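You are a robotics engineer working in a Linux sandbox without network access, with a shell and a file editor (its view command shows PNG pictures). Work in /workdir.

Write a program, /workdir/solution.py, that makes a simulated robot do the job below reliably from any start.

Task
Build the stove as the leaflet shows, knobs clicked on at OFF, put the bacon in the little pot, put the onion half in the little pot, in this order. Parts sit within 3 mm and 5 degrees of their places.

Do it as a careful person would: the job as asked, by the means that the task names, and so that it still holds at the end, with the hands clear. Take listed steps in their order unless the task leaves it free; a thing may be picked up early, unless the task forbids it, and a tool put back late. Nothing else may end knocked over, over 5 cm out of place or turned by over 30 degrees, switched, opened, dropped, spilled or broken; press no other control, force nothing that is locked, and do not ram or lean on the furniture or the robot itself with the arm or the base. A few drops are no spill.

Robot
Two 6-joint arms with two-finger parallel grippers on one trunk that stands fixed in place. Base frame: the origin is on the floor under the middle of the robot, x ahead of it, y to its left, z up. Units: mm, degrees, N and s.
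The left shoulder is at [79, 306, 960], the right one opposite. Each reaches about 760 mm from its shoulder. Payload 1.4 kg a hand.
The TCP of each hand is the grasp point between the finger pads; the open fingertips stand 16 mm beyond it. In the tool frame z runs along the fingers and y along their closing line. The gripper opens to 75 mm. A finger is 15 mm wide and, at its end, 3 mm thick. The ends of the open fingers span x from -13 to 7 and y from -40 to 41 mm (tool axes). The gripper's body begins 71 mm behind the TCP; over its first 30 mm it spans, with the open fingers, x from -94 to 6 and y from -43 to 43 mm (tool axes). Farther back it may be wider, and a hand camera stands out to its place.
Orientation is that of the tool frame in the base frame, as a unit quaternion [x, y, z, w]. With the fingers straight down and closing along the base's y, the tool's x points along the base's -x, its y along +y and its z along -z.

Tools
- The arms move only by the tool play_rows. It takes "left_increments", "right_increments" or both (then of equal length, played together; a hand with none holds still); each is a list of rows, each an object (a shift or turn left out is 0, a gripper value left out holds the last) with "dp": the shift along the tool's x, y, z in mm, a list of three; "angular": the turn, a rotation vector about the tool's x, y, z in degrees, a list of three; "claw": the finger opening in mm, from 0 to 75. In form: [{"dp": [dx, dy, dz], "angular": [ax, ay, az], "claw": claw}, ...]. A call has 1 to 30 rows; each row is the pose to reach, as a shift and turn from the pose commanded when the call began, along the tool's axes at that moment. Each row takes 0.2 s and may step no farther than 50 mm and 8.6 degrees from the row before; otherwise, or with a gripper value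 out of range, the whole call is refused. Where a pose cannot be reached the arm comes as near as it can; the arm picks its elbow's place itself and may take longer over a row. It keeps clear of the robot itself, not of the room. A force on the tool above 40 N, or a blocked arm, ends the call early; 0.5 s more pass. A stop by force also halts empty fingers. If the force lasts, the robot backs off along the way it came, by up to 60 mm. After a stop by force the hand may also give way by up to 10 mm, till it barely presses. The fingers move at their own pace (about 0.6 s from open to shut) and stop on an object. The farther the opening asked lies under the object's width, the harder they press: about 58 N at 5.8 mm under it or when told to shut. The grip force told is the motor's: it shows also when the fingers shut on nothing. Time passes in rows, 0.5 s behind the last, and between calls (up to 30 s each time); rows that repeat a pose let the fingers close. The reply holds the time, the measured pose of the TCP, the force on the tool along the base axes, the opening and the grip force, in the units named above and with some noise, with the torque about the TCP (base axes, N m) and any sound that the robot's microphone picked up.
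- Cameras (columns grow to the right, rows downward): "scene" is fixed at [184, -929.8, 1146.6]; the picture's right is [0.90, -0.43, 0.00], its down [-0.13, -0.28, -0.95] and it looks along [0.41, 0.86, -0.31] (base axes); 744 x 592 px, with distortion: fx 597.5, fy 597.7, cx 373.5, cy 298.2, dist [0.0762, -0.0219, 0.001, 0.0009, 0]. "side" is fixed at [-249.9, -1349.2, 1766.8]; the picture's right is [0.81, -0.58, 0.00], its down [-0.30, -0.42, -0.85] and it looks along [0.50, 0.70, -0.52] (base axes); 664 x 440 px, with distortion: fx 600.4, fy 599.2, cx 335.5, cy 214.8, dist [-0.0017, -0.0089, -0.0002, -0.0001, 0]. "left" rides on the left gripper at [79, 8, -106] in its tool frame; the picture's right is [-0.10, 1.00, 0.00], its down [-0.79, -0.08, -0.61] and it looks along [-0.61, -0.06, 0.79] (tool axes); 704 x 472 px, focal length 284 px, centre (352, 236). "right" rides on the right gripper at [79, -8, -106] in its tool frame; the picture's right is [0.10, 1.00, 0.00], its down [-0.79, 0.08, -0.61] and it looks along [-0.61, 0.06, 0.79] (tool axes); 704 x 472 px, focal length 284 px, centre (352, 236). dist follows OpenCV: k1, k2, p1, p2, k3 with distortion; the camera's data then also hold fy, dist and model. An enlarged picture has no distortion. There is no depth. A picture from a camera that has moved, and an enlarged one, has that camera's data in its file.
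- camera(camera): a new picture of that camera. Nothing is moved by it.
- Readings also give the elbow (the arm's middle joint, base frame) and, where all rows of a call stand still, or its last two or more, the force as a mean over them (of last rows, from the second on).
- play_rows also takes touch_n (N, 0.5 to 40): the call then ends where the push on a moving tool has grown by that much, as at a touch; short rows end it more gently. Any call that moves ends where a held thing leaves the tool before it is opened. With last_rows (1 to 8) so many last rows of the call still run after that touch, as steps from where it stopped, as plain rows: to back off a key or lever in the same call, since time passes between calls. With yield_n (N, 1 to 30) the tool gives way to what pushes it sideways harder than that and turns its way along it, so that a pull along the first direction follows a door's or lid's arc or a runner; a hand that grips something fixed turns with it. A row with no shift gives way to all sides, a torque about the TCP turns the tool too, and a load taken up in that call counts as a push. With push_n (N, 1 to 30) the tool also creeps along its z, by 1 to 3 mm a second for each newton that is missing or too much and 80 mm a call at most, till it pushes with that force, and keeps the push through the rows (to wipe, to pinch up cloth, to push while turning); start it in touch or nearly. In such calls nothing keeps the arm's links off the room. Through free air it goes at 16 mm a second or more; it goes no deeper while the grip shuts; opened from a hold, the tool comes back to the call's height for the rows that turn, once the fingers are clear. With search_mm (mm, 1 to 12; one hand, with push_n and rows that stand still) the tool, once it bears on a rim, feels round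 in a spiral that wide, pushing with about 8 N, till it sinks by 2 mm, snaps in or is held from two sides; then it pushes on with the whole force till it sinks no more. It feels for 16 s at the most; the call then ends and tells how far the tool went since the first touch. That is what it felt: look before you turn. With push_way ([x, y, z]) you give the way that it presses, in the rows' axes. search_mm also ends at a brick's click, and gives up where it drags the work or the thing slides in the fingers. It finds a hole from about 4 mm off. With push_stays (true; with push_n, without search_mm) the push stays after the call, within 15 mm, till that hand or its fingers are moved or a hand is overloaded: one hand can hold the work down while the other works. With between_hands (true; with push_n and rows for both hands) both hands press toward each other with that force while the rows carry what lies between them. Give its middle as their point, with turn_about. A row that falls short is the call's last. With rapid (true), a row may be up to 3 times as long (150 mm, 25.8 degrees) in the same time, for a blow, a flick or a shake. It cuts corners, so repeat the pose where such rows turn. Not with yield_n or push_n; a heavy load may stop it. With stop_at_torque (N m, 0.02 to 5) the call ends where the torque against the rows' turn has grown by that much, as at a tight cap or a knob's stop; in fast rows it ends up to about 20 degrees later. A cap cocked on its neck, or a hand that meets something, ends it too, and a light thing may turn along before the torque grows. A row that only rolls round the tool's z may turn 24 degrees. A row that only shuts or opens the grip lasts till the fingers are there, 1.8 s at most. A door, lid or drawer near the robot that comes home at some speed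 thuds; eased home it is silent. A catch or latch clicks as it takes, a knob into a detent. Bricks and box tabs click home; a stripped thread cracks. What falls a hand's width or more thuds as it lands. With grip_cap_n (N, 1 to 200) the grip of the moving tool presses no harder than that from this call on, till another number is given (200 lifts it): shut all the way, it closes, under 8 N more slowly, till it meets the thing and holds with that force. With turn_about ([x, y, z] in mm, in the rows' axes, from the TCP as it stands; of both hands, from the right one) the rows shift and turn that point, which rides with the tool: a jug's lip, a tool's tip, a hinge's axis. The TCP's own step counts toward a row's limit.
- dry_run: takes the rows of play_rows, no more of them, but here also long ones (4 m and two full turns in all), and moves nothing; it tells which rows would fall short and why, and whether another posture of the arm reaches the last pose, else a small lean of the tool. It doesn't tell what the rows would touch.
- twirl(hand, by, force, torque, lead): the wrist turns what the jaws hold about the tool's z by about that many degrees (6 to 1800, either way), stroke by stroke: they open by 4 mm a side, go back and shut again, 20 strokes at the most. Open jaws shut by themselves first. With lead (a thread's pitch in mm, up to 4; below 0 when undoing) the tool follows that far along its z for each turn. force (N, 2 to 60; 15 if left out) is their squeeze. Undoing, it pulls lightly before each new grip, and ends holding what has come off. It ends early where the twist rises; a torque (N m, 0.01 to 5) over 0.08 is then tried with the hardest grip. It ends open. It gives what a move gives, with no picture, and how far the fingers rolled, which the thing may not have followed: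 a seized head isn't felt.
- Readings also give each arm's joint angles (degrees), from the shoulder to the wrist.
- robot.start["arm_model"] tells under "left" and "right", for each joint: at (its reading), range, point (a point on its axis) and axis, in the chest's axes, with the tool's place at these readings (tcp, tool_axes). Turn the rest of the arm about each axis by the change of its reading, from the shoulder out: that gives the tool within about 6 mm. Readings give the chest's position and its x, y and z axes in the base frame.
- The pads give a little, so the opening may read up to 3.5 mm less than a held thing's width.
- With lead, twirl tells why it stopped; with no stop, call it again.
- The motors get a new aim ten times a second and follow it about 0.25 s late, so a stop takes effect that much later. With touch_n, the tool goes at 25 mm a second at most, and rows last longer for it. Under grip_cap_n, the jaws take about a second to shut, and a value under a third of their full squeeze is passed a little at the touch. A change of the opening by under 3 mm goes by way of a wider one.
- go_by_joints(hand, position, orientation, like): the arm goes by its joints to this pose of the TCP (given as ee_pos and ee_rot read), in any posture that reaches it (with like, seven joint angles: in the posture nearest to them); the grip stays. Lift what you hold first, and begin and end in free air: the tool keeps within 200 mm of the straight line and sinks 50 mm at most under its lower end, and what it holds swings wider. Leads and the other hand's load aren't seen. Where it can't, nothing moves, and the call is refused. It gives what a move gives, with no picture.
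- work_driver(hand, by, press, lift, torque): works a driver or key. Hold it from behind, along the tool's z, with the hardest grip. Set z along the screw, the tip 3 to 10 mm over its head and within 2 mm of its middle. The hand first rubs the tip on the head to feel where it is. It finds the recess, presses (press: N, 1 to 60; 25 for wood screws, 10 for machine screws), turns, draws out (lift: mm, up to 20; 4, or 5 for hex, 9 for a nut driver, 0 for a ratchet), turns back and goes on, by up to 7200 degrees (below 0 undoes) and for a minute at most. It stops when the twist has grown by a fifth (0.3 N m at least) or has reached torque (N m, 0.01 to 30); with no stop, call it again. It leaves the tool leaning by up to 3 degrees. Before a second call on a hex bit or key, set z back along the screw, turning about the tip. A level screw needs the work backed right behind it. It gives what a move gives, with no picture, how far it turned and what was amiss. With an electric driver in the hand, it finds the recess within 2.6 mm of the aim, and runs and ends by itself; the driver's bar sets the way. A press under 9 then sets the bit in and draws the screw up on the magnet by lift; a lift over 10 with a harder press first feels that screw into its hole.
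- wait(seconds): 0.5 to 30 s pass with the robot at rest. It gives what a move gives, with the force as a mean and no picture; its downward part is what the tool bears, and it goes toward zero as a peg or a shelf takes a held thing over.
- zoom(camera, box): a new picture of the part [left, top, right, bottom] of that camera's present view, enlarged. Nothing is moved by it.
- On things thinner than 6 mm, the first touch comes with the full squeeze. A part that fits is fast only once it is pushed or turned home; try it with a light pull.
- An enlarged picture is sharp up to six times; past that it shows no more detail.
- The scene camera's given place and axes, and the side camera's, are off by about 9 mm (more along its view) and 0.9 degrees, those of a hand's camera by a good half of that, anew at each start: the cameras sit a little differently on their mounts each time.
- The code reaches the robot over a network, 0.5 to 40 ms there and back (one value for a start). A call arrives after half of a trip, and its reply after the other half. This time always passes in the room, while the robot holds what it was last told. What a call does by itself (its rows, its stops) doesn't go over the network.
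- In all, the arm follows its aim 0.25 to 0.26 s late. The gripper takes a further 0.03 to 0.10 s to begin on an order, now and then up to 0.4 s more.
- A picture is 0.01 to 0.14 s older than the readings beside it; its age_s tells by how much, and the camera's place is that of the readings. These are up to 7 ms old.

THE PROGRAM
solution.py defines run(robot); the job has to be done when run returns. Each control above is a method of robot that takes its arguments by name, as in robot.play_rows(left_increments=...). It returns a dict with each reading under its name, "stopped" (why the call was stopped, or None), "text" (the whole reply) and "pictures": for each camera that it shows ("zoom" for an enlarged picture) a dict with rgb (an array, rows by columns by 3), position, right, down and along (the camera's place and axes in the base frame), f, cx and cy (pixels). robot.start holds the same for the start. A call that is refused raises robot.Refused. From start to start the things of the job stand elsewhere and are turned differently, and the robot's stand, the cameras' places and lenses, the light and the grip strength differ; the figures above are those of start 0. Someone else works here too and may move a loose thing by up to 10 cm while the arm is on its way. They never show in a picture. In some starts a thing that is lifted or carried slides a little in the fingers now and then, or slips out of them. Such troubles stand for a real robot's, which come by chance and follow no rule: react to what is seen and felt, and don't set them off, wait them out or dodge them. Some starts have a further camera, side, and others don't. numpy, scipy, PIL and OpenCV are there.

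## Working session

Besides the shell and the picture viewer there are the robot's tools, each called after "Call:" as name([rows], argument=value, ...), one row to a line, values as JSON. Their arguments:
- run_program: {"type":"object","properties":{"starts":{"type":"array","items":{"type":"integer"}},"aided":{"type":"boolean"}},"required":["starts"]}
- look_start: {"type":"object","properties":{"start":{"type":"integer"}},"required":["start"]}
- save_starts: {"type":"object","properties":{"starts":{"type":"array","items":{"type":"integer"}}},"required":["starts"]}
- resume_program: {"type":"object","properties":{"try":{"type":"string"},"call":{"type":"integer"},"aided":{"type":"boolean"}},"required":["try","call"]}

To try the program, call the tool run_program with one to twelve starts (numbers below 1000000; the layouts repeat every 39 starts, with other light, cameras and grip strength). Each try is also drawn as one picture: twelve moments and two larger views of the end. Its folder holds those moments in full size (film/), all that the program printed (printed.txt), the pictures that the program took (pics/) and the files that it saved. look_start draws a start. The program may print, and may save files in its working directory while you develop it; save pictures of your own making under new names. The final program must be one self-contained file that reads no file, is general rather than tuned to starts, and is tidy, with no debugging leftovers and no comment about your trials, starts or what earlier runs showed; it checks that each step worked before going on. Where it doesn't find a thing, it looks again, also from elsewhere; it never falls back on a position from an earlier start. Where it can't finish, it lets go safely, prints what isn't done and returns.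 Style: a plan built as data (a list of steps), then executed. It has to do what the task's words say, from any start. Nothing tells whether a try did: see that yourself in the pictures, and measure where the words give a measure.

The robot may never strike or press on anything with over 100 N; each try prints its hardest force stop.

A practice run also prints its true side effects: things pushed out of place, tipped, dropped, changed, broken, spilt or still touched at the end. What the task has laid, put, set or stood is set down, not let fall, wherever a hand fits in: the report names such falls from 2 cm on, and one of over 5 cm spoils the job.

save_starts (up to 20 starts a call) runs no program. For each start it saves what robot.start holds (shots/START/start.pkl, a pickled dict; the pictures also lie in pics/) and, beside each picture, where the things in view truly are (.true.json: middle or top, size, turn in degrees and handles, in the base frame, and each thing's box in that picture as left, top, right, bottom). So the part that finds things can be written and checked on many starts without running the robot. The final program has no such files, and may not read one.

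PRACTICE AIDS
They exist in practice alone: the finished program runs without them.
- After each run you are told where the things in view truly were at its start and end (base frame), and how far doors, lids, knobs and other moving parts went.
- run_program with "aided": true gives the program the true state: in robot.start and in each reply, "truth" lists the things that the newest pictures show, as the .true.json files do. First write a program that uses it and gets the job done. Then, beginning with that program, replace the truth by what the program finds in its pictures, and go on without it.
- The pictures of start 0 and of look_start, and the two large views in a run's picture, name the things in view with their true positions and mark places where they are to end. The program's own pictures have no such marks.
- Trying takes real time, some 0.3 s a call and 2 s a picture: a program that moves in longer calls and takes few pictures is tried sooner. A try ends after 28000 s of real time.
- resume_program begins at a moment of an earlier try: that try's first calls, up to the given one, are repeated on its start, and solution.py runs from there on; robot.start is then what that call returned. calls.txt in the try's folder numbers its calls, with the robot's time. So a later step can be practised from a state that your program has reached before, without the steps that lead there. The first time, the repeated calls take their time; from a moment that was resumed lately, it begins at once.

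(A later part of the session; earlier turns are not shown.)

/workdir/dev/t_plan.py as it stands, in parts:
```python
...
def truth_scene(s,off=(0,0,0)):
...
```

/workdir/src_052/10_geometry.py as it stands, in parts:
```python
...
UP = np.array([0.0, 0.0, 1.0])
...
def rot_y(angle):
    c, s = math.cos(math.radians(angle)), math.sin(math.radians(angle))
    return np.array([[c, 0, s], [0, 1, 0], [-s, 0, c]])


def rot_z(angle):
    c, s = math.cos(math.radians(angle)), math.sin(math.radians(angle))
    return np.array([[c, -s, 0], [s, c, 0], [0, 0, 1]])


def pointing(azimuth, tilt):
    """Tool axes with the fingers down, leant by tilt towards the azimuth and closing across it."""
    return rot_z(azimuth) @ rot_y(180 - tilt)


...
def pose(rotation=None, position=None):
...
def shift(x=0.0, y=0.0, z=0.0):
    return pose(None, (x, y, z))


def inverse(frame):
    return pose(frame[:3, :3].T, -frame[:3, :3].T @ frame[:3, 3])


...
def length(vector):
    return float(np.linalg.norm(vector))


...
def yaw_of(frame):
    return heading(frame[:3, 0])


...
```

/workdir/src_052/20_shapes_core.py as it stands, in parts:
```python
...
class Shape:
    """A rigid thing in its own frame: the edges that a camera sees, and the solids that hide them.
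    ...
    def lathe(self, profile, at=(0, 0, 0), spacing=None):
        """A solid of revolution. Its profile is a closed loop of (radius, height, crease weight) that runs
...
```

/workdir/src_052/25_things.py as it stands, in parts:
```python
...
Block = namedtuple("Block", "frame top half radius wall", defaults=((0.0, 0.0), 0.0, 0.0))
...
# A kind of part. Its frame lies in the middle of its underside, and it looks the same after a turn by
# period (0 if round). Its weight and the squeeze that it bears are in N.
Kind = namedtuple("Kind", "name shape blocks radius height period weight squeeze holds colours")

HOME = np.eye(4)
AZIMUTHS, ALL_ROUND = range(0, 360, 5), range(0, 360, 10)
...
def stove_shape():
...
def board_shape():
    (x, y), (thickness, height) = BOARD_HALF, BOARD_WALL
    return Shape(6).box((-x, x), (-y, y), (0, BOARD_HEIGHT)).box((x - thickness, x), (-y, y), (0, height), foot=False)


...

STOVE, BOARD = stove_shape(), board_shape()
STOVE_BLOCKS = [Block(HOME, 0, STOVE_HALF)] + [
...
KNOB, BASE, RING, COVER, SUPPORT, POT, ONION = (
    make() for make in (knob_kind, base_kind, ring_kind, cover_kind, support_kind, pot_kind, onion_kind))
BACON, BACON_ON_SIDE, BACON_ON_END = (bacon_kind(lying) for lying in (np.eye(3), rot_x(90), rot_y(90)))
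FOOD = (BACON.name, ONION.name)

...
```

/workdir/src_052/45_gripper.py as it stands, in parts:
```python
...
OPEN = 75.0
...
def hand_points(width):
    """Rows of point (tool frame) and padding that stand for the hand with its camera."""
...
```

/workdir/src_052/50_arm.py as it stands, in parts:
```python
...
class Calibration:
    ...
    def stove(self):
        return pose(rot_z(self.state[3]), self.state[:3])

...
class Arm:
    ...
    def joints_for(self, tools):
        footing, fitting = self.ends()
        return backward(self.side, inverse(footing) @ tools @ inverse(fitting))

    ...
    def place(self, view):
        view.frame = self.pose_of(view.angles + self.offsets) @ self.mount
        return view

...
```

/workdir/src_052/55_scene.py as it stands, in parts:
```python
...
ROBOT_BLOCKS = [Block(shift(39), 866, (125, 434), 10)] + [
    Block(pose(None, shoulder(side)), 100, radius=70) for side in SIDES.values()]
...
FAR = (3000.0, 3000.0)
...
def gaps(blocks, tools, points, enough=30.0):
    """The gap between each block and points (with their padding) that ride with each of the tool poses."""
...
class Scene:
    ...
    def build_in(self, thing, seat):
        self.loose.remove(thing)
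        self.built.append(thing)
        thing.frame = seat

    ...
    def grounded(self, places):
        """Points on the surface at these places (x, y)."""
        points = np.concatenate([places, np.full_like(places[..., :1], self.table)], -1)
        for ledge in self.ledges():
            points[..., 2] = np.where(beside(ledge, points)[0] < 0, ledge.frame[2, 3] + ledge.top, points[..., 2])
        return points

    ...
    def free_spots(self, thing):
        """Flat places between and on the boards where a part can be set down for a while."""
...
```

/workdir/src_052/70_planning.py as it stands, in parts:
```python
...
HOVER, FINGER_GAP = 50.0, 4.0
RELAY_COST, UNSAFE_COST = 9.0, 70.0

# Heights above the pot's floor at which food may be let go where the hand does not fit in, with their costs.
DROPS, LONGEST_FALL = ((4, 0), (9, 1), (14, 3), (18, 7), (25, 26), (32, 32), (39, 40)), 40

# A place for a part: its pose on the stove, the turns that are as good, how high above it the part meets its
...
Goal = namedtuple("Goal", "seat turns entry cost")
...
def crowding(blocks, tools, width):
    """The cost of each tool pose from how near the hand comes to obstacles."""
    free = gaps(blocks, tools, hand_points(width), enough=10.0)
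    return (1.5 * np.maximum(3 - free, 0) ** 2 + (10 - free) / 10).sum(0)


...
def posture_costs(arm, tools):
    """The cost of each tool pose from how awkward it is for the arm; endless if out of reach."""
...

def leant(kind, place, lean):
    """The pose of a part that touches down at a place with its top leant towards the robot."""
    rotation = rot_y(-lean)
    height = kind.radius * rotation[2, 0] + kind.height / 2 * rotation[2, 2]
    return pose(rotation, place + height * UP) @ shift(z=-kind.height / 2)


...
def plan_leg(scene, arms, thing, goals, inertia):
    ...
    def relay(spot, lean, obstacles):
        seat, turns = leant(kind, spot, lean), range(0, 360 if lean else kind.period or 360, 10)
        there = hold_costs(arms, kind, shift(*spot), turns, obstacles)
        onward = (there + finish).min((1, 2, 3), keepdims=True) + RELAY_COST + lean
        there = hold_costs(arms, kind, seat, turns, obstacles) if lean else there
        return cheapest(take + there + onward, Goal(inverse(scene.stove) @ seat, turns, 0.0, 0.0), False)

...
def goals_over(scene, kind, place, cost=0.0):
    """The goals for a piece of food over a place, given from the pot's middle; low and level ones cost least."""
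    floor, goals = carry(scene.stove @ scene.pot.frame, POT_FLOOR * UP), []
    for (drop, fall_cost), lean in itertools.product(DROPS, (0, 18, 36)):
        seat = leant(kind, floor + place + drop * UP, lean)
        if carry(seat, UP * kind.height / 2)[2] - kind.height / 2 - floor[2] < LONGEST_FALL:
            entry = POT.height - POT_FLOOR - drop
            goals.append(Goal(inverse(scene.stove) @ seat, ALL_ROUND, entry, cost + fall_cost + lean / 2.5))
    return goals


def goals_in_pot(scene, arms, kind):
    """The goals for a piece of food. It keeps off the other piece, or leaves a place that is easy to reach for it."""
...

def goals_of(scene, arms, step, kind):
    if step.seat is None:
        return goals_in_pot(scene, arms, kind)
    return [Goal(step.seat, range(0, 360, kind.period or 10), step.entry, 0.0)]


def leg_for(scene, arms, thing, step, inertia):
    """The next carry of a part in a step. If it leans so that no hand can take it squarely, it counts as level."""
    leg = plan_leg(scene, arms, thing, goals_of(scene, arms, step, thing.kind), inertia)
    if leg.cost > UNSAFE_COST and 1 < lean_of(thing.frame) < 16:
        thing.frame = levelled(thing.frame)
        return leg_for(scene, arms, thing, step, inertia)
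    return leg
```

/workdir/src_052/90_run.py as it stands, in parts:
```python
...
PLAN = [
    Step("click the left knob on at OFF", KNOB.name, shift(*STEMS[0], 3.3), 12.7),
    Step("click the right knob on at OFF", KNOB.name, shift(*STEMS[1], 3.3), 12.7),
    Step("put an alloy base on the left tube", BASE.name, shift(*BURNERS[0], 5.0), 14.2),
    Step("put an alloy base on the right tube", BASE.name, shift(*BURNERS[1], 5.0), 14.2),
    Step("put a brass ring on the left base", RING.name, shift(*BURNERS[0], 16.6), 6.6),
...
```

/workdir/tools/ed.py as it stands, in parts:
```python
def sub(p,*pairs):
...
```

```bash
cd /workdir; for d in runs/05[01]*; do echo "$d: $(grep -E -A1 'check #[0-9]+ little pot|STEP see|STEP put the bacon' $d/dbg.txt | awk '/STEP see/{printf " || "} /STEP put the bacon/{printf " B "} /check #.* little pot/{match($0,/\[[^]]*\]/); s=substr($0,RSTART+1,RLENGTH-2); split(s,a," "); printf "m(%.1f,%.1f)",a[1],a[2]} /TRUE little pot/{match($0,/\[[^]]*\]/); s=substr($0,RSTART+1,RLENGTH-2); split(s,a," "); printf "t(%.1f,%.1f) ",a[1],a[2]}')"; done | cut -c1-330
```

```text
runs/050_start468: m(-1.9,-0.0)t(-2.0,-1.8) m(-0.9,0.1)t(-2.0,-1.8) m(-2.1,-0.7)t(-2.0,-1.8) m(-1.5,0.1)t(-2.0,-0.8) m(-1.3,1.1)t(-2.0,-0.8)  B  || m(-2.0,0.7)t(-2.0,-0.8) 
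runs/050_start469: m(-1.1,-1.0)t(-1.0,-2.0) m(-0.6,-1.5)t(-1.0,-2.0)  B  B  B  || m(-1.1,-1.0)t(-1.0,-2.0) 
runs/050_start472: m(1.3,-0.7)t(1.0,-1.0) m(1.2,-0.1)t(1.0,-1.0)  B  || m(1.3,-0.5)t(1.0,-1.0) 
runs/050_start474: m(-0.3,-2.4)t(-0.0,-3.0) m(-0.1,-1.3)t(-0.0,-3.0) m(0.6,-0.1)t(1.0,0.0)  B  B  || m(0.7,0.1)t(1.0,0.0) 
runs/050_start481: m(0.5,1.5)t(0.5,0.4) m(1.0,1.4)t(0.5,0.4)  B  B  || m(0.7,1.6)t(0.5,0.4) 
runs/050_start482: m(0.9,-0.1)t(1.0,-0.0) m(1.1,0.2)t(1.0,0.0)  B  || m(1.1,-0.4)t(1.0,0.0) 
runs/050_start491: m(-1.3,1.7)t(0.0,1.0) m(-0.8,1.3)t(0.0,1.0)  B  || m(-0.2,1.6)t(0.0,1.0) 
runs/050_start492: m(-1.2,-0.7)t(-1.0,-1.0) m(-0.9,-1.0)t(-1.0,-1.0)  B  || m(-1.1,-0.8)t(-1.0,-1.0) 
runs/050_start494: m(2.6,-0.7)t(3.0,-1.0) m(2.3,-0.9)t(3.0,-1.0) m(1.6,-1.0)t(3.0,-1.0) m(-0.2,-1.1)t(0.0,-1.0)  B  || m(-0.3,-1.1)t(0.0,-1.0) 
runs/050_start495: m(-1.1,-2.1)t(-1.5,-2.4) m(-1.0,-2.0)t(-1.5,-2.4) m(-1.2,1.5)t(-2.5,1.6)  B  || m(-1.4,1.6)t(-2.5,1.6) 
runs/050_start497: m(-0.8,-2.0)t(-1.0,-2.0) m(-0.5,-1.7)t(-1.0,-2.0) m(-0.5,1.7)t(0.0,1.0)  B  || m(-0.7,1.9)t(0.0,1.0) 
runs/050_start504: m(-1.6,-0.9)t(-1.4,-2.6) m(-2.5,-1.5)t(-1.4,-2.6)  B  || m(-1.5,-0.9)t(-1.4,-2.6) 
runs/051_start507: m(-1.3,0.1)t(-2.0,0.2)  B  B  || m(-1.8,-1.1)t(-3.0,-0.7) m(-1.8,1.0)t(-3.0,-0.7) 
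runs/051_start509: m(-0.5,-1.4)t(-0.5,-1.2) m(-0.3,-1.2)t(-0.5,-1.2) m(0.3,-1.7)t(-0.5,-1.2) m(0.6,1.4)t(-0.4,0.8)  B  || m(0.5,1.5)t(-0.4,0.8) 
runs/051_start516: m(-1.0,-0.2)t(-1.0,-0.0)  B  || m(-1.1,-0.2)t(-1.0,0.0) 
runs/051_start518: m(3.9,-7.4)t(4.0,-8.0) m(4.0,-7.2)t(4.0,-8.0) m(1.0,-2.1)t(1.0,-3.0) m(0.7,-1.7)t(1.0,-3.0)  B  || m(1.0,-2.0)t(1.0,-3.0) m(0.2,-1.5)t(1.0,-3.0) 
runs/051_start519: m(-0.3,-0.1)t(0.0,-0.0)  B  B  || m(-0.3,-0.0)t(0.0,0.0) 
runs/051_start521: m(-0.7,-0.1)t(-1.0,-0.0)  B  || m(-0.8,0.3)t(-1.0,0.0) 
runs/051_start522: m(1.1,0.5)t(1.0,0.0)  B  || m(1.2,0.2)t(1.0,0.0) 
runs/051_start524: m(0.5,1.3)t(-0.5,1.6) m(-0.2,0.9)t(-0.5,1.6)  B  || m(0.5,0.9)t(-0.5,1.6) m(0.1,0.8)t(-0.5,1.6) 
runs/051_start534: m(-2.1,-0.6)t(-2.5,-1.4) m(-1.3,-1.8)t(-2.5,-1.4) m(-1.3,-1.5)t(-2.5,-1.4) m(-0.9,0.7)t(-1.5,0.6)  B  || m(-0.8,0.4)t(-1.5,0.6) 
runs/051_start536: m(-2.3,1.5)t(-2.0,1.0) m(-2.0,2.5)t(-2.0,1.0) m(-3.1,1.9)t(-2.0,1.0) m(-0.4,0.9)t(0.0,1.0)  B  || m(-0.5,0.8)t(0.0,1.0) 
runs/051_start541: m(1.2,0.7)t(0.0,1.0) m(0.6,0.7)t(0.0,1.0)  B  || m(1.3,0.5)t(0.0,1.0) m(0.5,0.6)t(0.0,1.0) 
runs/051_start545: m(0.1,0.9)t(-0.5,0.6)  B  || m(0.7,0.5)t(-0.5,0.6) 
```

```bash
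cd /workdir; grep -n -A28 "left the tool" runs/030_start39/dbg.txt | cut -c1-190 | head -60; cat dev/t_potchk8.py | head -60
```

```text
108:   REPLY stopped in row 17 (left hand): the held thing left the tool; the commanded pose is now the measured one (stopped in row 17 (left hand): the held thing left the tool; the command
109:TROUBLE the left arm did not get there: stopped in row 17 (left hand): the held thing left the tool; the commanded pose is now the measured one
110-STEP put an alloy base on the left tube 241.50
111-candidate alloy base [711.67 -42.75 797.67] 0.57 0.17 [709.71 -43.45 793.4 ] 1.15 0.00
112-candidate alloy base [546.67  72.25 792.67] 0.53 0.12 [553.38  73.01 792.32] 0.30 0.00
113-candidate alloy base [611.67 232.25 792.67] 0.42 0.16 [628.72 235.3  740.71] 0.02 -0.00
114-candidate alloy base [556.67 -52.75 792.67] 0.38 0.46 [ 593.89 -105.9   747.48] 0.03 0.00
115-   examine #27 alloy base 0.16 0 [ -8.22  25.62  -7.98  15.5  -15.59   0.83] lean 21.98 z 739.50
116-   examine #28 alloy base 0.20 0 [ 14.52 -22.19   8.63  -0.5   22.66   0.08] lean 22.67 z 802.03
117-candidate alloy base [ 366.67 -222.75  740.67] 0.49 0.10 [ 372.17 -220.3   742.06] 0.70 0.00
118-candidate alloy base [ 366.67 -282.75  740.67] 0.49 0.09 [ 374.65 -287.61  739.79] 0.18 0.00
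119-candidate alloy base [ 366.67 -247.75  740.67] 0.49 0.09 [ 373.88 -243.97  740.11] 0.30 -0.00
120-candidate alloy base [ 366.67 -317.75  740.67] 0.46 0.09 [ 374.85 -318.97  740.61] 0.03 0.00
121-candidate alloy base [371.67 412.25 740.67] 0.49 0.11 [378.13 414.54 740.08] 0.14 -0.00
122-candidate alloy base [371.67 357.25 740.67] 0.47 0.10 [377.06 356.17 740.7 ] 0.32 0.00
123-candidate alloy base [371.67 317.25 740.67] 0.47 0.12 [376.3  315.84 740.75] 0.48 0.00
124-candidate alloy base [371.67 337.25 740.67] 0.47 0.12 [377.2  335.6  740.65] 0.40 -0.00
125-candidate alloy base [ 371.67 -372.75  740.67] 0.41 0.11 [ 381.19 -363.82  740.  ] 0.20 -0.00
126-candidate alloy base [ 371.67 -402.75  740.67] 0.39 0.09 [ 376.92 -403.34  741.12] 0.01 0.00
127-candidate alloy base [ 371.67 -422.75  740.67] 0.39 0.07 [ 366.68 -419.15  740.84] 0.10 0.00
128-candidate alloy base [ 371.67 -462.75  740.67] 0.37 0.12 [ 369.96 -467.9   739.18] 0.12 -0.00
129-candidate alloy base [361.67 -37.75 740.67] 0.43 0.08 [352.36 -37.76 741.06] 0.26 0.00
130-candidate alloy base [376.67 412.25 740.67] 0.41 0.10 [379.25 408.12 741.86] 0.13 0.00
131-candidate alloy base [596.67 232.25 792.67] 0.40 0.14 [526.34 196.47 792.5 ] 0.17 -0.00
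132-candidate alloy base [376.67 432.25 740.67] 0.40 0.08 [381.49 440.18 739.97] 0.12 0.00
133- leg alloy base left 14.09 tilt 50.00 final True [ 13.16  34.31 134.48 -39.04  92.57   1.91] [  6.89  63.53  54.37  19.92  59.77 -29.33]
134-   inspect #43 alloy base 0.73 221 [-2.92  0.18  0.49  0.01 -0.04 -0.  ] lean 0.15 z 740.16
135- leg alloy base left 11.24 tilt 47.00 final True [ 13.19  33.61 132.64 -33.54  92.5    2.04] [  8.9   61.73  57.37  17.5   69.18 -20.83]
136-   take miss [-1.51 -0.42  0.55 -0.44  0.23  0.03]
137-   gripped 56.70 57 58.00 [-1.59 -0.58  0.02 -0.44  0.24  0.01]
exec(open('/workdir/dev/load.py').read())
R=pickle.load(open('/tmp/potchk5.pkl','rb'))
for r in R:
    f=r['f']; s=f['frame'][:3,3]-f['view'][:3,3]; level=s*[1,1,0]; sunk=1.05-r['raw'][2]
    r['m2']=(r['raw']-(0.72*level*sunk/-s[2]-0.5*unit(level)))[:2]; r['u']=unit(level)[:2]
G=[]
for r in R:
    if r['k']==0: G.append([r])
    elif G and G[-1][-1]['run']==r['run']: G[-1].append(r)
for n in (1,2,3):
    out=[]
    for g in G:
        if len(g)<n: continue
        g=g[:n]; row=[np.mean([r['m'] for r in g[-2:]],0),np.mean([r['m2'] for r in g[-2:]],0),np.mean([r['m2'] for r in g],0)]
        for k,last in ((.6,2),(.8,2),(.6,3),(.8,3),(.9,3)):
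            W=[np.eye(2)-k*np.outer(r['u'],r['u']) for r in g[-last:]]
            row.append(np.linalg.solve(sum(W),sum(w@r['m2'] for w,r in zip(W,g[-last:]))))
        out.append((g[0]['nominal'],np.array(row)-g[0]['true']))
    for nom in (True,False):
        A=np.array([o for m,o in out if m==nom]); print(n,'views',nom,len(A),'rms',np.sqrt((A**2).sum(2).mean(0)),'max',np.linalg.norm(A,axis=2).max(0))
```

```bash
cd /workdir; cat src/40_kinematics.py; cat dev/load.py; cat dev/t_plan.py | head -50; cat tools/build.py
```

```text
# ---------------------------------------------------------------- the arm's geometry

SIDES = {"left": 1, "right": -1}
SHOULDER = np.array([60.0, 300.0, 960.0])
SHOULDER_LINK, UPPER_ARM, FOREARM, WRIST_LINK, FOREARM_BEND = 20.0, 264.0, 252.24, 74.0, 103.76
WRIST_TO_TCP = np.array([44.0, 0.0, 166.3])
STRETCHED = FOREARM_BEND - 90
LOWEST = np.array([-145.0, -85.0, STRETCHED + 25, -85.0, 6.0, -115.0])
HIGHEST = np.array([170.0, 115.0, 165.0, 85.0, 174.0, 115.0])


def shoulder(side):
    return SHOULDER * [1, side, 1]


def chain(side, joints):
    """The tool's pose, and a point on each joint's axis with that axis."""
    swing = rot_z(-side * joints[0])
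    points = [shoulder(side), shoulder(side) + swing[:, 0] * SHOULDER_LINK]
    points.append(points[1] + swing @ rot_y(joints[1])[:, 2] * UPPER_ARM)
    points.append(points[2] + swing @ rot_y(joints[1] + joints[2] - FOREARM_BEND)[:, 0] * FOREARM)
    pitched = swing @ rot_y(joints[1] + joints[2] + joints[3])
    points += [points[3] + pitched[:, 2] * WRIST_LINK] * 2
    rotation = pitched @ rot_x(-side * (joints[4] - 90)) @ rot_z(-side * joints[5])
    axes = [-side * UP, *[swing[:, 1]] * 3, -side * pitched[:, 0], -side * rotation[:, 2]]
    return pose(rotation, points[4] + rotation @ WRIST_TO_TCP), np.array(points), np.array(axes)


def forward(side, joints):
    return chain(side, joints)[0]


def jacobian(side, joints, point):
    """How a point that rides with the tool shifts and turns for each degree of each joint."""
    _, points, axes = chain(side, joints)
    return np.c_[np.radians(np.cross(axes, point - points)), axes].T


def backward(side, tools):
    """Joint angles for one tool pose or an array of them. Out of reach, the elbow comes out below STRETCHED."""
    rotation = tools[..., :3, :3]
    wrist = tools[..., :3, 3] - rotation @ WRIST_TO_TCP - shoulder(side)
    swing = np.arctan2(wrist[..., 1], wrist[..., 0])
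    cos, sin = np.cos(swing)[..., None], np.sin(swing)[..., None]
    out = cos * rotation[..., 0, :] + sin * rotation[..., 1, :]
    across = cos * rotation[..., 1, :] - sin * rotation[..., 0, :]
    pitch = np.arctan2(out[..., 2], rotation[..., 2, 2]) % (2 * math.pi)
    sway, roll = -np.arcsin(np.clip(across[..., 2], -1, 1)), np.arctan2(across[..., 0], across[..., 1])
    far = np.hypot(wrist[..., 0], wrist[..., 1]) - SHOULDER_LINK - WRIST_LINK * np.sin(pitch)
    high = wrist[..., 2] - WRIST_LINK * np.cos(pitch)
    bend = (far ** 2 + high ** 2 - UPPER_ARM ** 2 - FOREARM ** 2) / (2 * UPPER_ARM * FOREARM)
    elbow = np.arccos(np.clip(bend, -1, 1))
    lift = np.arctan2(far, high) - np.arctan2(FOREARM * np.sin(elbow), UPPER_ARM + FOREARM * np.cos(elbow))
    joints = np.degrees(np.stack([-side * swing, lift, elbow, pitch - lift - elbow, -side * sway, -side * roll], -1))
    joints[..., 2] -= 100 * np.maximum(bend - 1, 0)
    return joints + [0, 0, STRETCHED, -STRETCHED, 90, 0]


def spare_travel(joints):
    """Degrees left to the nearest joint limit; below zero where a pose cannot be reached."""
    return np.minimum(joints - LOWEST, HIGHEST - joints).min(-1)


def wrist_room(joints):
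    """Degrees that the wrist can still bend before the hand meets the forearm."""
    return 87.5 - 0.23 * np.maximum(90 - joints[..., 4], 0) - joints[..., 3]


def weight_torques(side, joints):
    """Torques (N m) on the joints from the arm's own weight."""
    tool, points, axes = chain(side, joints)
    places = [points[1:3].mean(0), points[2:4].mean(0), points[3], points[4], carry(tool, [-44, 0, -120])]
    torques = np.zeros(6)
    for place, weight, last in zip(places, (11.8, 9.8, 3.9, 3.9, 8.8), (2, 3, 4, 5, 6)):
        torques[:last] += (axes[:last] * np.cross(UP, place - points[:last])).sum(1) * weight / 1000
    return torques


def load_torques(side, joints, point):
    """Torques (N m) on the joints from each newton that hangs at a point of the tool."""
    tool, points, axes = chain(side, joints)
    return (axes * np.cross(UP, carry(tool, point) - points)).sum(1) / 1000


import glob,sys,pickle,time
from collections import Counter
sys.path[:0]=['/workdir/tools','/workdir/dev']
for _f in sorted(glob.glob('/workdir/src/*.py')):
    exec(compile(open(_f).read(),_f,'exec'))
np.set_printoptions(precision=2,suppress=True,linewidth=200)
from mont import mont
def draw(view,bodies,others=(),img=None,col=(0,255,0),k=1,r=1):
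    im=cv2.resize(view.rgb[...,::-1],None,fx=k,fy=k,interpolation=cv2.INTER_CUBIC) if img is None else img
    rows=view.contour(bodies,others)
    for p in view.project(rows[:,:3]): cv2.circle(im,tuple(np.round(((p+.5)*k-.5)*16).astype(int)),int(16*r),col,-1,cv2.LINE_AA,4)
    return im
def crop(view,im,frame,rad,k=1,out=460):
    c=carry(inverse(view.frame),frame[:3,3]); p=view.pixels(c)*k; s=rad*view.f/c[2]*k
    M=np.array([[out/2/s,0,out/2-p[0]*out/2/s],[0,out/2/s,out/2-p[1]*out/2/s]])
    return cv2.warpAffine(im,M,(out,out),flags=cv2.INTER_AREA if s>out/2 else cv2.INTER_CUBIC)
exec(open('/workdir/dev/debug.py').read())
def getlog(run):
    L=pickle.load(open(glob.glob(f'/workdir/runs/{run}/log.pkl')[0],'rb'))
    return L
def logview(L,i):
    l=L['looks'][i]; p=dict(l['pic'],rgb=cv2.imdecode(l['pic']['rgb'],1)); v=View(p,l['frame']); v.blind=gripper_mask(v,l['frame']@inverse(l['mount']),l['width']); v.angles=l['angles']; v.index=i; v.l=l; return v
class FakeRobot:
    def __init__(s,start): s.start=start
NAMES={'alloy ring base':BASE,'bacon':BACON,'black flame cover':COVER,'brass flame ring':RING,'little pot':POT,'onion half':ONION,'pan support':SUPPORT,'stove knob':KNOB}
def truth(s):
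    from lay import things
    return things(s%39)
def survey_views(s,calibrated=True):
    L=getlog(f'009_start{s}'); cal=Calibration(); arms={h:Arm(FakeRobot(L['start']),h,cal) for h in SIDES}
    if calibrated:
        cal.state=L['state'].copy(); cal.covariance=L['cov'].copy(); cal.errors(1)[3]=0; cal.errors(-1)[3]=0
    V=[]
    for i,l in enumerate(L['looks']):
        v=logview(L,i); v.arm=arms[l['h']]; v.arm.place(v); V.append(v)
    return cal,arms,V
def replay_survey(run,n=14):
    """calibrate on the first n looks of a log; gives scene, views"""
    L=getlog(run); cal=Calibration(); arms={h:Arm(FakeRobot(L['start']),h,cal) for h in SIDES}; V=[]
    for i,l in enumerate(L['looks'][:n]):
        v=logview(L,i); v.arm=arms[l['h']]; v.arm.place(v); V.append(v)
    sc=Scene(cal); found=[(find_stove(v),v) for v in V[:4]]
    fit,v=max(found,key=lambda p:(p[0].score-.3)*p[0].count); cal.put_stove(fit.frame); cal.absorb(v,fit)
    for i in (4,5,6,0,1,2,3,11,12,13,7,8,9,10):
        v=V[i]; cal.moved(v.arm.side,math.inf); v.arm.place(v); f=fit_stove(sc,v)
        if f.score>.5: cal.absorb(v,f)
    for s in (1,-1): cal.moved(s,math.inf)
    for v in V: v.arm.place(v)
    return sc,V
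exec(open('/workdir/dev/load.py').read())
def truth_scene(s,off=(0,0,0)):
    S=pickle.load(open(f'/workdir/shots/{s}/start.pkl','rb')); cal=Calibration(); arms=[Arm(FakeRobot(S),h,cal) for h in SIDES]
    T=truth(s); st=[t for t in T if t['name']=='table stove'][0]; cal.put_stove(pose(rot_z(st['yaw']),(*st['centre'][:2],792))); scene=Scene(cal)
    B={t['name']:t for t in T if 'board' in t['name']}
    l,r=B.get('stove grate board'),B.get('little pot board')
    c=st['centre']
    lp=l['centre'][:2] if l else ([r['centre'][0],r['centre'][1]+630] if r else [c[0]-35,c[1]+315]); rp=r['centre'][:2] if r else [lp[0],lp[1]-630]
    scene.boards=[shift(*lp,740),shift(*rp,740)]
    for t in T:
        if t['name'] in NAMES:
            k=NAMES[t['name']]
            if t['tilt']==90: k=BACON_ON_SIDE; t=dict(t,tilt=0,centre=t['centre'])
            R=scene.rests(k,np.array(t['centre']),t['yaw']); f=min(R,key=lambda f:abs(lean_of(f)-t['tilt'])+abs(carry(f,[0,0,k.height/2])[2]-t['centre'][2]))
            f[:3,3]+=t['centre']-carry(f,[0,0,k.height/2]); scene.loose.append(Thing(k,shift(*off)@f))
    scene.boards=[shift(*off)@b for b in scene.boards]; cal.state[:3]+=off
    return scene,arms
if __name__=='__main__':
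  dx=float(([a[1:] for a in sys.argv[1:] if a[0]=='x']+[0])[0]); lim=float(([a[1:] for a in sys.argv[1:] if a[0]=='c']+[0])[0])
  for s in [int(a) for a in sys.argv[1:] if a.isdigit()]:
    scene,arms=truth_scene(s,(dx,0,0)); out=[]; t0=time.time()
    for step in PLAN[:-1]:
        cands=[t for t in scene.loose if t.kind.name==step.name]
        txt=''; worst=0
        for n in range(3):
            def goals(k): return goals_of(scene,arms,step,k)
            leg,thing=min(((plan_leg(scene,arms,t,goals(t.kind),3),t) for t in cands),key=lambda p:p[0].cost); cands=[thing]; worst=max(worst,leg.cost)
            bl=scene.blocks(thing); a=thing.frame@leg.hold; b=scene.stove@leg.landing@leg.hold
            g=[gaps(bl,x[None],hand_points(leg.width+8)).min() for x in (a,b)]; q=[leg.arm.joints_for(x) for x in (a,b)]
            tilt=np.degrees(np.arctan2(leg.hold[2,0],-leg.hold[2,2]))
            txt+='%s%.0f t%.0f e%.0f/%.0f g%.0f/%.0f'%(leg.arm.hand[0].upper(),leg.cost,tilt,q[0][2],q[1][2],*g)+(' l%.0f'%lean_of(leg.landing) if lean_of(leg.landing)>1 else '')+('' if leg.final else '>')
            if step.seat is None and leg.final: txt+=' d%.0f'%(leg.landing[2,3]-53.9)+' @%.0f,%.0f'%tuple((scene.stove[:3,:3]@(leg.landing-scene.pot.frame)[:3,3])[:2])
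            if leg.final:
                scene.loose.remove(thing); thing.frame=leg.landing; scene.built.append(thing)
                if step.seat is None: thing.frame=pose(rot_z(yaw_of(leg.landing)),(*carry(leg.landing,UP*14)[:2],53.9))
                break
            f=scene.stove@leg.landing; thing.frame=pose(rot_z(yaw_of(f)),scene.grounded(f[None,:2,3])[0])
        if worst>lim or step.seat is None: out.append(step.name.split()[-1][:3]+':'+txt)
    print(s,'%.0fs'%(time.time()-t0),' | '.join(out),flush=True)
import glob,sys
final='final' in sys.argv
extra=[a for a in sys.argv[1:] if a.endswith('.py')]
text=''.join(open(f).read() for f in sorted(glob.glob('/workdir/src/*.py')))
if final: text=''.join(l for l in text.splitlines(True) if not l.rstrip().endswith('#DBG')).rstrip()+'\n'
else: text+='\n\n'+open('/workdir/dev/debug.py').read()+''.join('\n\n'+open(f).read() for f in extra)
open('/workdir/solution.py','w').write(text); compile(text,'solution.py','exec'); print(len(text.splitlines()),'lines')
```

```bash
cd /workdir; export OMP_NUM_THREADS=1 OPENBLAS_NUM_THREADS=1; cat > dev/t_flip0.py <<'E'
exec(open('/workdir/dev/t_plan.py').read().split("if __name__")[0])
scene,arms=truth_scene(9); arm=arms[0]
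blocks=ROBOT_BLOCKS+[Block(HOME,740,FAR)]
for tilt,h in ((-46,28),(-40,28),(-30,10),(0,28),(40,28),(50,28),(50,10)):
    print('tilt',tilt,h)
    for y in (300,150,0):
        row=[]
        for x in range(280,600,30):
            t=(pose(pointing(0,tilt),(x,y,740+h))@shift(z=-10.5))[None]
            row.append('%5.1f+%4.1f'%(min(posture_costs(arm,t)[0],99),min(crowding(blocks,t,70)[0],99)))
        print(y,' '.join(row))
for s in (0,4,9,11,29):
    scene,arms=truth_scene(s); th=[t for t in scene.loose if t.kind is COVER][0]; sp=scene.free_spots(th); print(s,scene.stove[:2,3],len(sp),sp[:,0].min(),(sp[:,0]<420).sum())
E
python dev/t_flip0.py
```

```text
tilt -46 28
300   0.0+ 0.6  18.4+ 0.6  99.0+ 0.6  99.0+ 0.6  99.0+ 0.6  99.0+ 0.6  99.0+ 0.6  99.0+ 0.6  99.0+ 0.6  99.0+ 0.6  99.0+ 0.6
150  11.0+ 0.6  99.0+ 0.6  99.0+ 0.6  99.0+ 0.6  99.0+ 0.6  99.0+ 0.6  99.0+ 0.6  99.0+ 0.6  99.0+ 0.6  99.0+ 0.6  99.0+ 0.6
0  99.0+ 0.6  99.0+ 0.6  99.0+ 0.6  99.0+ 0.6  99.0+ 0.6  99.0+ 0.6  99.0+ 0.6  99.0+ 0.6  99.0+ 0.6  99.0+ 0.6  99.0+ 0.6
tilt -40 28
300   0.0+ 0.0   0.0+ 0.0  17.8+ 0.0  99.0+ 0.0  99.0+ 0.0  99.0+ 0.0  99.0+ 0.0  99.0+ 0.0  99.0+ 0.0  99.0+ 0.0  99.0+ 0.0
150   0.3+ 0.0   6.9+ 0.0  99.0+ 0.0  99.0+ 0.0  99.0+ 0.0  99.0+ 0.0  99.0+ 0.0  99.0+ 0.0  99.0+ 0.0  99.0+ 0.0  99.0+ 0.0
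0  99.0+ 0.0  99.0+ 0.0  99.0+ 0.0  99.0+ 0.0  99.0+ 0.0  99.0+ 0.0  99.0+ 0.0  99.0+ 0.0  99.0+ 0.0  99.0+ 0.0  99.0+ 0.0
tilt -30 10
300   0.0+ 2.8   0.0+ 2.8   0.0+ 2.8   0.0+ 2.8  15.8+ 2.8  99.0+ 2.8  99.0+ 2.8  99.0+ 2.8  99.0+ 2.8  99.0+ 2.8  99.0+ 2.8
150   0.2+ 2.8   0.2+ 2.8   0.2+ 2.8   0.2+ 2.8  99.0+ 2.8  99.0+ 2.8  99.0+ 2.8  99.0+ 2.8  99.0+ 2.8  99.0+ 2.8  99.0+ 2.8
0   0.7+ 2.8  13.5+ 2.8  99.0+ 2.8  99.0+ 2.8  99.0+ 2.8  99.0+ 2.8  99.0+ 2.8  99.0+ 2.8  99.0+ 2.8  99.0+ 2.8  99.0+ 2.8
tilt 0 28
300   0.2+ 0.0   0.0+ 0.0   0.0+ 0.0   0.0+ 0.0   0.0+ 0.0   0.0+ 0.0   0.0+ 0.0   0.0+ 0.0   0.5+ 0.0  99.0+ 0.0  99.0+ 0.0
150   0.2+ 0.0   0.1+ 0.0   0.1+ 0.0   0.1+ 0.0   0.1+ 0.0   0.1+ 0.0   0.1+ 0.0   0.2+ 0.0  99.0+ 0.0  99.0+ 0.0  99.0+ 0.0
0   0.5+ 0.0   0.4+ 0.0   0.4+ 0.0   0.3+ 0.0   0.3+ 0.0   1.4+ 0.0  99.0+ 0.0  99.0+ 0.0  99.0+ 0.0  99.0+ 0.0  99.0+ 0.0
tilt 40 28
300  99.0+99.0  99.0+99.0  17.9+ 0.7   3.6+ 0.0   1.9+ 0.0   0.8+ 0.0   0.1+ 0.0   0.0+ 0.0   0.0+ 0.0   0.0+ 0.0   0.0+ 0.0
150   5.6+99.0   4.2+99.0   2.8+ 0.7   1.7+ 0.0   0.9+ 0.0   0.4+ 0.0   0.4+ 0.0   0.3+ 0.0   0.3+ 0.0   0.2+ 0.0   0.2+ 0.0
0   2.1+99.0   1.9+99.0   1.7+ 0.7   1.5+ 0.0   1.3+ 0.0   1.1+ 0.0   1.0+ 0.0   0.9+ 0.0   0.8+ 0.0   0.7+ 0.0   0.7+ 0.0
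tilt 50 28
300  99.0+99.0  99.0+99.0  99.0+47.6  99.0+ 0.0   4.2+ 0.0   2.4+ 0.0   1.0+ 0.0   0.2+ 0.0   0.0+ 0.0   0.0+ 0.0   0.0+ 0.0
150  99.0+99.0  13.0+99.0   5.1+47.3   3.6+ 0.0   2.3+ 0.0   1.3+ 0.0   0.6+ 0.0   0.5+ 0.0   0.4+ 0.0   0.3+ 0.0   0.3+ 0.0
0   3.1+99.0   2.7+99.0   2.4+47.3   2.1+ 0.0   1.9+ 0.0   1.6+ 0.0   1.5+ 0.0   1.3+ 0.0   1.2+ 0.0   1.0+ 0.0   0.9+ 0.0
tilt 50 10
300  99.0+99.0  99.0+99.0  99.0+50.4  99.0+ 2.7   4.1+ 2.7   2.3+ 2.7   1.0+ 2.7   0.2+ 2.7   0.0+ 2.7   0.0+ 2.7   0.0+ 2.7
150  99.0+99.0  13.5+99.0   5.1+50.0   3.6+ 2.7   2.3+ 2.7   1.3+ 2.7   0.6+ 2.7   0.5+ 2.7   0.4+ 2.7   0.3+ 2.7   0.3+ 2.7
0   3.1+99.0   2.7+99.0   2.4+50.0   2.1+ 2.7   1.9+ 2.7   1.6+ 2.7   1.5+ 2.7   1.3+ 2.7   1.2+ 2.7   1.0+ 2.7   0.9+ 2.7
0 [632.  75.] 33 433.0 0
4 [585. 225.] 38 383.0 10
9 [485. 125.] 32 304.0 21
11 [435. 275.] 25 233.0 21
29 [635.  75.] 25 433.0 0
```

```bash
cd /workdir/tools && cat ed.py && python - <<'E'
from ed import sub
sub('25_things.py',
('''# period (0 if round). Its weight and the squeeze that it bears are in N.
Kind = namedtuple("Kind", "name shape blocks radius height period weight squeeze holds colours")''',
'''# period (0 if round). Its weight and the squeeze that it bears are in N. If it lies upside down, upright is the
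# kind that it has to be turned into.
Kind = namedtuple("Kind", "name shape blocks radius height period weight squeeze holds colours upright",
                  defaults=(None,))'''),
('''STOVE, BOARD = stove_shape(), board_shape()''',
'''def upside_down(kind, profile):
    """The kind of a round part that has fallen on its top, and then has this profile."""
    blocks = [Block(HOME, kind.height, radius=kind.radius)]
    return kind._replace(shape=Shape(2).lathe(profile), blocks=blocks, upright=kind)


STOVE, BOARD = stove_shape(), board_shape()'''),
('''FOOD = (BACON.name, ONION.name)''',
'''BASE_ON_TOP = upside_down(BASE, [(10.5, 0, -1), (16.35, 0, 0), (16.35, 7, -1), (29, 7, 0.5), (29, 18.2, 1),
                                 (10.5, 18.2, 1)])
COVER_ON_TOP = upside_down(COVER, [(0, 0, -1), (27.8, 1.5, 0.5), (27.8, 8.9, 1), (15, 8.9, 0.5), (15, 14, 1),
                                   (0, 14, -1)])
FOOD = (BACON.name, ONION.name)'''))
sub('70_planning.py',
('''def leant(kind, place, lean):
    """The pose of a part that touches down at a place with its top leant towards the robot."""
    rotation = rot_y(-lean)
    height = kind.radius * rotation[2, 0] + kind.height / 2 * rotation[2, 2]
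''','''def touching(kind, place, rotation):
    """The pose of a part that touches down, so turned, with its middle over a place."""
    height = kind.radius * length(rotation[2, :2]) + kind.height / 2 * abs(rotation[2, 2])
'''),
('leant(kind, spot, lean), range','touching(kind, spot, rot_y(-lean)), range'),
('seat = leant(kind, floor + place + drop * UP, lean)','seat = touching(kind, floor + place + drop * UP, rot_y(-lean))'),
('''def goals_of(scene, arms, step, kind):
    if step.seat is None:
        return goals_in_pot(scene, arms, kind)
    return [Goal(step.seat, range(0, 360, kind.period or 10), step.entry, 0.0)]
''','''def goals_on_edge(scene, arms, thing):
    """The goals for a part that lies upside down: on its edge, where a hand has room to swing round it."""
    kind, spots = thing.kind, scene.free_spots(thing)
    seats = [touching(kind, spot, rot_z(azimuth) @ rot_y(90)) for spot in spots for azimuth in range(0, 360, 15)]
    holds = [pose(pointing(0, 50 + swing), UP * kind.height / 2) @ shift(z=-10.5) for swing in (0, SWING / 2, SWING)]
    tools = np.array([seat @ hold for seat in seats for hold in holds]).reshape(-1, 4, 4)
    costs = np.min([posture_costs(arm, tools).reshape(-1, 3).max(1) for arm in arms], 0)
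    costs += crowding(scene.blocks(thing), tools, OPEN).reshape(-1, 3).max(1)
    return [Goal(inverse(scene.stove) @ seats[i], ALL_ROUND, 0.0, costs[i]) for i in np.argsort(costs)[:12]]


def goals_of(scene, arms, step, thing):
    if thing.kind.upright:
        return goals_on_edge(scene, arms, thing)
    if step.seat is None:
        return goals_in_pot(scene, arms, thing.kind)
    return [Goal(step.seat, range(0, 360, thing.kind.period or 10), step.entry, 0.0)]
'''),
('goals_of(scene, arms, step, thing.kind), inertia)','goals_of(scene, arms, step, thing), inertia)'),
('''RELAY_COST, UNSAFE_COST = 9.0, 70.0
''','''RELAY_COST, UNSAFE_COST = 9.0, 70.0

# How far (degrees) the open hand swings round a part that stands on its edge, to turn it farther.
SWING = 60
'''))
E
cd /workdir; export OMP_NUM_THREADS=1 OPENBLAS_NUM_THREADS=1; sed -i 's/def goals(k): return goals_of(scene,arms,step,k)/def goals(t): return goals_of(scene,arms,step,t)/; s/goals(t.kind)/goals(t)/' dev/t_plan.py; cat > dev/t_flip1.py <<'E'
exec(open('/workdir/dev/t_plan.py').read().split("if __name__")[0])
for s in [int(a) for a in sys.argv[1:]]:
    out=[]
    for K,n in ((BASE_ON_TOP,2),(COVER_ON_TOP,6)):
        scene,arms=truth_scene(s)
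        for step in PLAN[:n]:
            t=[t for t in scene.loose if t.kind.name==step.name][0]; scene.build_in(t,step.seat)
        thing=[t for t in scene.loose if t.kind.name==K.name][0]; thing.kind=K; t0=time.time(); txt=''
        for i in range(3):
            leg=leg_for(scene,arms,thing,PLAN[n],3); f=scene.stove@leg.landing; b=f@leg.hold
            g=gaps(scene.blocks(thing),b[None],hand_points(leg.width+8)).min()
            txt+='%s%.0f t%.0f g%.0f axis%.0f q%s'%(leg.arm.hand[0],leg.cost,np.degrees(np.arctan2(leg.hold[2,0],-leg.hold[2,2])),g,np.degrees(np.arcsin(b[2,1])),leg.arm.joints_for(b).round().astype(int))+('' if leg.final else ' > ')
            if leg.final: break
            thing.frame=pose(rot_z(yaw_of(f)),scene.grounded(f[None,:2,3])[0])
        out.append(txt+' %.0fs'%(time.time()-t0))
    print(s,' | '.join(out),flush=True)
E
python dev/t_flip1.py $(seq 0 19) > /tmp/a.txt & python dev/t_flip1.py $(seq 20 38) > /tmp/b.txt; wait; cat /tmp/a.txt /tmp/b.txt
```

```text
def sub(p,*pairs):
    p='/workdir/src/'+p; s=open(p).read()
    for a,b in pairs:
        if isinstance(a,tuple):
            i=s.index(a[0]); j=s.index(a[1],i) if a[1] else len(s); s=s[:i]+b+s[j:]
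        else:
            assert s.count(a)==1,(p,a,s.count(a)); s=s.replace(a,b)
    open(p,'w').write(s)
0 l14 t-50 g5 axis-0 q[ 37  71  56  79 121 -46] 1s | l12 t-47 g10 axis-0 q[ 35  69  63  76 124 -46] 1s
1 l12 t36 g8 axis20 q[ 53  53  93 -20  71 -37] 1s | r10 t-50 g11 axis0 q[ 33  66  65  80 115 -34] 1s
2 l13 t36 g9 axis0 q[ 55  41 114 -28  74 -12] 1s | l13 t36 g9 axis-0 q[ 59  39 119 -31  77 -10] 1s
3 l15 t-50 g7 axis-0 q[-38  58  86  70  67  30] 1s | l10 t-50 g7 axis-0 q[ 43  64  73  78 110 -26] 1s
4 l16 t-50 g7 axis0 q[ 47  68  62  73 123 -51] 1s | l14 t-47 g8 axis0 q[ 42  66  71  75 121 -39] 1s
5 l15 t-50 g7 axis0 q[ 40  62  78  75 111 -28] 1s | l10 t-50 g7 axis-0 q[ 41  62  77  75 111 -28] 1s
6 l18 t-53 g7 axis-0 q[ -4  63  68  67 123 -59] 1s | l13 t-44 g4 axis-0 q[ 40  66  74  74 123 -39] 1s
7 l13 t-47 g10 axis0 q[ 50  65  72  78 116 -32] 1s | l13 t-47 g10 axis-0 q[ 50  66  72  78 116 -31] 1s
8 l13 t36 g14 axis10 q[ 42  52  92 -18  81 -19] 1s | r13 t36 g9 axis0 q[ 50  31 142 -46  82  -6] 1s
9 r10 t-50 g9 axis-0 q[ 38  64  71  79 113 -30] 1s | r10 t-50 g8 axis0 q[ 38  64  70  79 113 -30] 1s
10 r13 t-44 g4 axis-0 q[ 45  64  75  77 120 -34] 1s | r11 t-47 g10 axis-0 q[ 63  64  73  78 117 -33] 1s
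11 l24 t10 g3 axis0 q[35 63 60 66 86 24] > r12 t-50 g4 axis-0 q[ 64  65  69  79 115 -34] 1s | r11 t-44 g4 axis-0 q[ 63  65  74  79 119 -32] 1s
12 r11 t-47 g10 axis0 q[ 29  53  98  68 111 -24] 1s | l10 t-47 g10 axis-0 q[ -7  60  82  74 114 -29] 1s
13 r10 t-53 g11 axis-0 q[ 21  59  79  77 104 -19] 1s | l9 t-47 g10 axis-0 q[ 57  64  76  78 112 -25] 2s
14 r12 t-47 g9 axis-0 q[ 65  70  61  76 124 -47] 1s | l11 t-47 g10 axis-0 q[ 50  66  72  78 116 -31] 1s
15 l15 t-47 g4 axis-0 q[ 45  48 111  54 119 -36] 1s | r11 t-50 g9 axis-0 q[ 57  66  66  77 119 -40] 1s
16 r12 t-47 g4 axis0 q[ 39  58  86  73 113 -28] 1s | r20 t-0 g3 axis0 q[ 39  32 115  32  90  -1] > l9 t-50 g16 axis0 q[ -8  61  77  79 105 -18] 2s
17 r11 t-47 g10 axis0 q[ 63  64  74  77 117 -33] 1s | r10 t-47 g10 axis-0 q[ 63  64  73  78 117 -33] 1s
18 l10 t36 g14 axis10 q[ 54  34 132 -40  91 -12] 1s | r10 t-47 g10 axis-0 q[ 49  65  71  79 117 -32] 1s
19 r9 t-50 g9 axis-0 q[ 49  61  77  79 106 -21] 1s | r10 t-50 g16 axis-0 q[ 49  62  77  79 106 -20] 1s
20 l15 t-50 g13 axis-0 q[-13  58  82  71 116 -36] 1s | r9 t-50 g9 axis-0 q[ 43  61  77  77 110 -26] 1s
21 l15 t-47 g5 axis-0 q[ 36  59  87  70 115 -30] 1s | r14 t36 g9 axis-0 q[ 52  41 118 -31  72 -14] 1s
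22 l15 t36 g9 axis-0 q[ 43  31 136 -40  77 -10] 1s | l12 t-50 g7 axis-0 q[ 47  61  81  75 108 -22] 1s
23 l16 t45 g9 axis20 q[ 55  59  72  11  57 -62] 1s | r9 t-50 g9 axis-0 q[ 34  61  78  78 106 -20] 1s
24 r10 t-47 g9 axis0 q[ 35  66  70  80 116 -31] 1s | r10 t-47 g8 axis-0 q[ 38  61  80  76 114 -29] 1s
25 l11 t36 g9 axis0 q[ 55  38 124 -34  74 -12] 1s | l10 t-50 g7 axis0 q[-16  61  80  75 109 -25] 1s
26 l15 t-50 g7 axis-0 q[ 52  63  75  76 113 -31] 1s | l10 t-50 g10 axis0 q[ 42  60  82  73 111 -27] 1s
27 r13 t-50 g11 axis-0 q[ 44  56  86  60 124 -54] 1s | l9 t-47 g10 axis0 q[ 42  66  73  80 112 -25] 1s
28 r12 t-53 g8 axis-0 q[ 32  60  77  77 106 -23] 1s | l14 t-44 g4 axis-0 q[ 56  64  80  77 114 -25] 1s
29 l13 t36 g9 axis0 q[ 41  43 113 -28  74 -12] 1s | r12 t36 g9 axis0 q[ 41  43 112 -28  75 -11] 1s
30 r12 t-50 g5 axis-0 q[ 40  63  73  73 120 -43] 1s | l10 t-47 g10 axis0 q[ 50  66  72  78 116 -31] 1s
31 l16 t-50 g7 axis-0 q[-32  53  97  62  64  36] 1s | r11 t-50 g9 axis-0 q[ 41  64  69  75 119 -41] 2s
32 l16 t-50 g12 axis0 q[-29  63  72  76 117 -37] 1s | l13 t36 g15 axis0 q[ 47  27 144 -45  80  -8] 1s
33 l17 t-50 g5 axis0 q[ 43  53  98  65 110 -25] 1s | r11 t36 g9 axis-0 q[ 57  35 131 -39  75 -11] 1s
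34 r16 t-50 g4 axis-0 q[ 57  69  58  74 125 -56] 1s | l13 t-50 g7 axis0 q[ 53  62  77  78 104 -17] 1s
35 l14 t45 g14 axis10 q[ 58  42 105 -13  85 -19] 1s | r10 t-50 g16 axis0 q[ 32  67  64  80 116 -36] 2s
36 l14 t-50 g7 axis-0 q[-30  63  77  79  80  12] 0s | l11 t-50 g7 axis0 q[-30  63  76  80  80  12] 1s
37 l13 t36 g6 axis10 q[ 49  53  90 -12  63 -34] 1s | r11 t-50 g9 axis-0 q[ 41  68  62  79 119 -41] 1s
38 r9 t-50 g16 axis0 q[ 41  60  79  79 102 -15] 1s | l11 t-47 g10 axis-0 q[-22  62  77  77 114 -29] 1s
```

```bash
cd /workdir/tools && python - <<'E'
from ed import sub
sub('70_planning.py',
(('def goals_on_edge','def goals_of'),'''def goals_on_edge(scene, thing):
    """The goals for a part that lies upside down: to stand on its edge in a free place."""
    return [Goal(inverse(scene.stove) @ touching(thing.kind, spot, rot_z(azimuth) @ rot_y(90)), ALL_ROUND, 0.0, 0.0)
            for spot in scene.free_spots(thing) for azimuth in range(0, 360, 20)]


'''),
('goals_on_edge(scene, arms, thing)','goals_on_edge(scene, thing)'))
E
cd /workdir; export OMP_NUM_THREADS=1 OPENBLAS_NUM_THREADS=1; python dev/t_flip1.py 0 2 4 6 11 > /tmp/a.txt & python dev/t_flip1.py 16 23 29 37 1 > /tmp/b.txt; wait; cat /tmp/a.txt /tmp/b.txt
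```

```text
0 l12 t-50 g9 axis-0 q[ 39  64  71  67 124 -54] 19s | l11 t-50 g16 axis-0 q[ 42  70  59  75 123 -51] 37s
2 l10 t36 g14 axis0 q[ 61  35 127 -36  91   1] 22s | r9 t36 g8 axis0 q[ 65  45 108 -27  78  -9] 40s
4 l12 t36 g16 axis-0 q[-25  36 126 -36  86  -3] 15s | l9 t36 g14 axis0 q[-21  34 130 -38  89  -1] 27s
6 l15 t-53 g7 axis-0 q[ -4  63  68  67 123 -59] 21s | l11 t-44 g4 axis-0 q[ 35  67  72  77 121 -35] 35s
11 l21 t10 g3 axis0 q[51 63 59 66 85 31] > l9 t-50 g7 axis0 q[-51  47 111  58  72  23] 25s | r10 t-47 g10 axis-0 q[ 61  64  73  79 115 -31] 30s
16 l10 t36 g14 axis-0 q[ 61  34 130 -38  90   0] 19s | r9 t36 g9 axis0 q[ 67  51  97 -21  80  -8] 36s
23 l8 t36 g12 axis0 q[ 64  41 115 -30  94   3] 17s | r7 t-47 g10 axis-0 q[ 26  60  83  79 100 -11] 45s
29 l10 t36 g14 axis-10 q[-15  35 130 -39  88  11] 16s | r9 t36 g18 axis0 q[  3  36 125 -35  92   2] 24s
37 l9 t36 g11 axis10 q[ 56  36 128 -38  93 -10] 19s | l10 t-47 g10 axis0 q[ 51  61  83  75 109 -22] 31s
1 l8 t36 g12 axis-10 q[ 45  54  88 -17  88  11] 17s | r9 t-50 g11 axis0 q[ 35  64  71  76 117 -38] 30s
```

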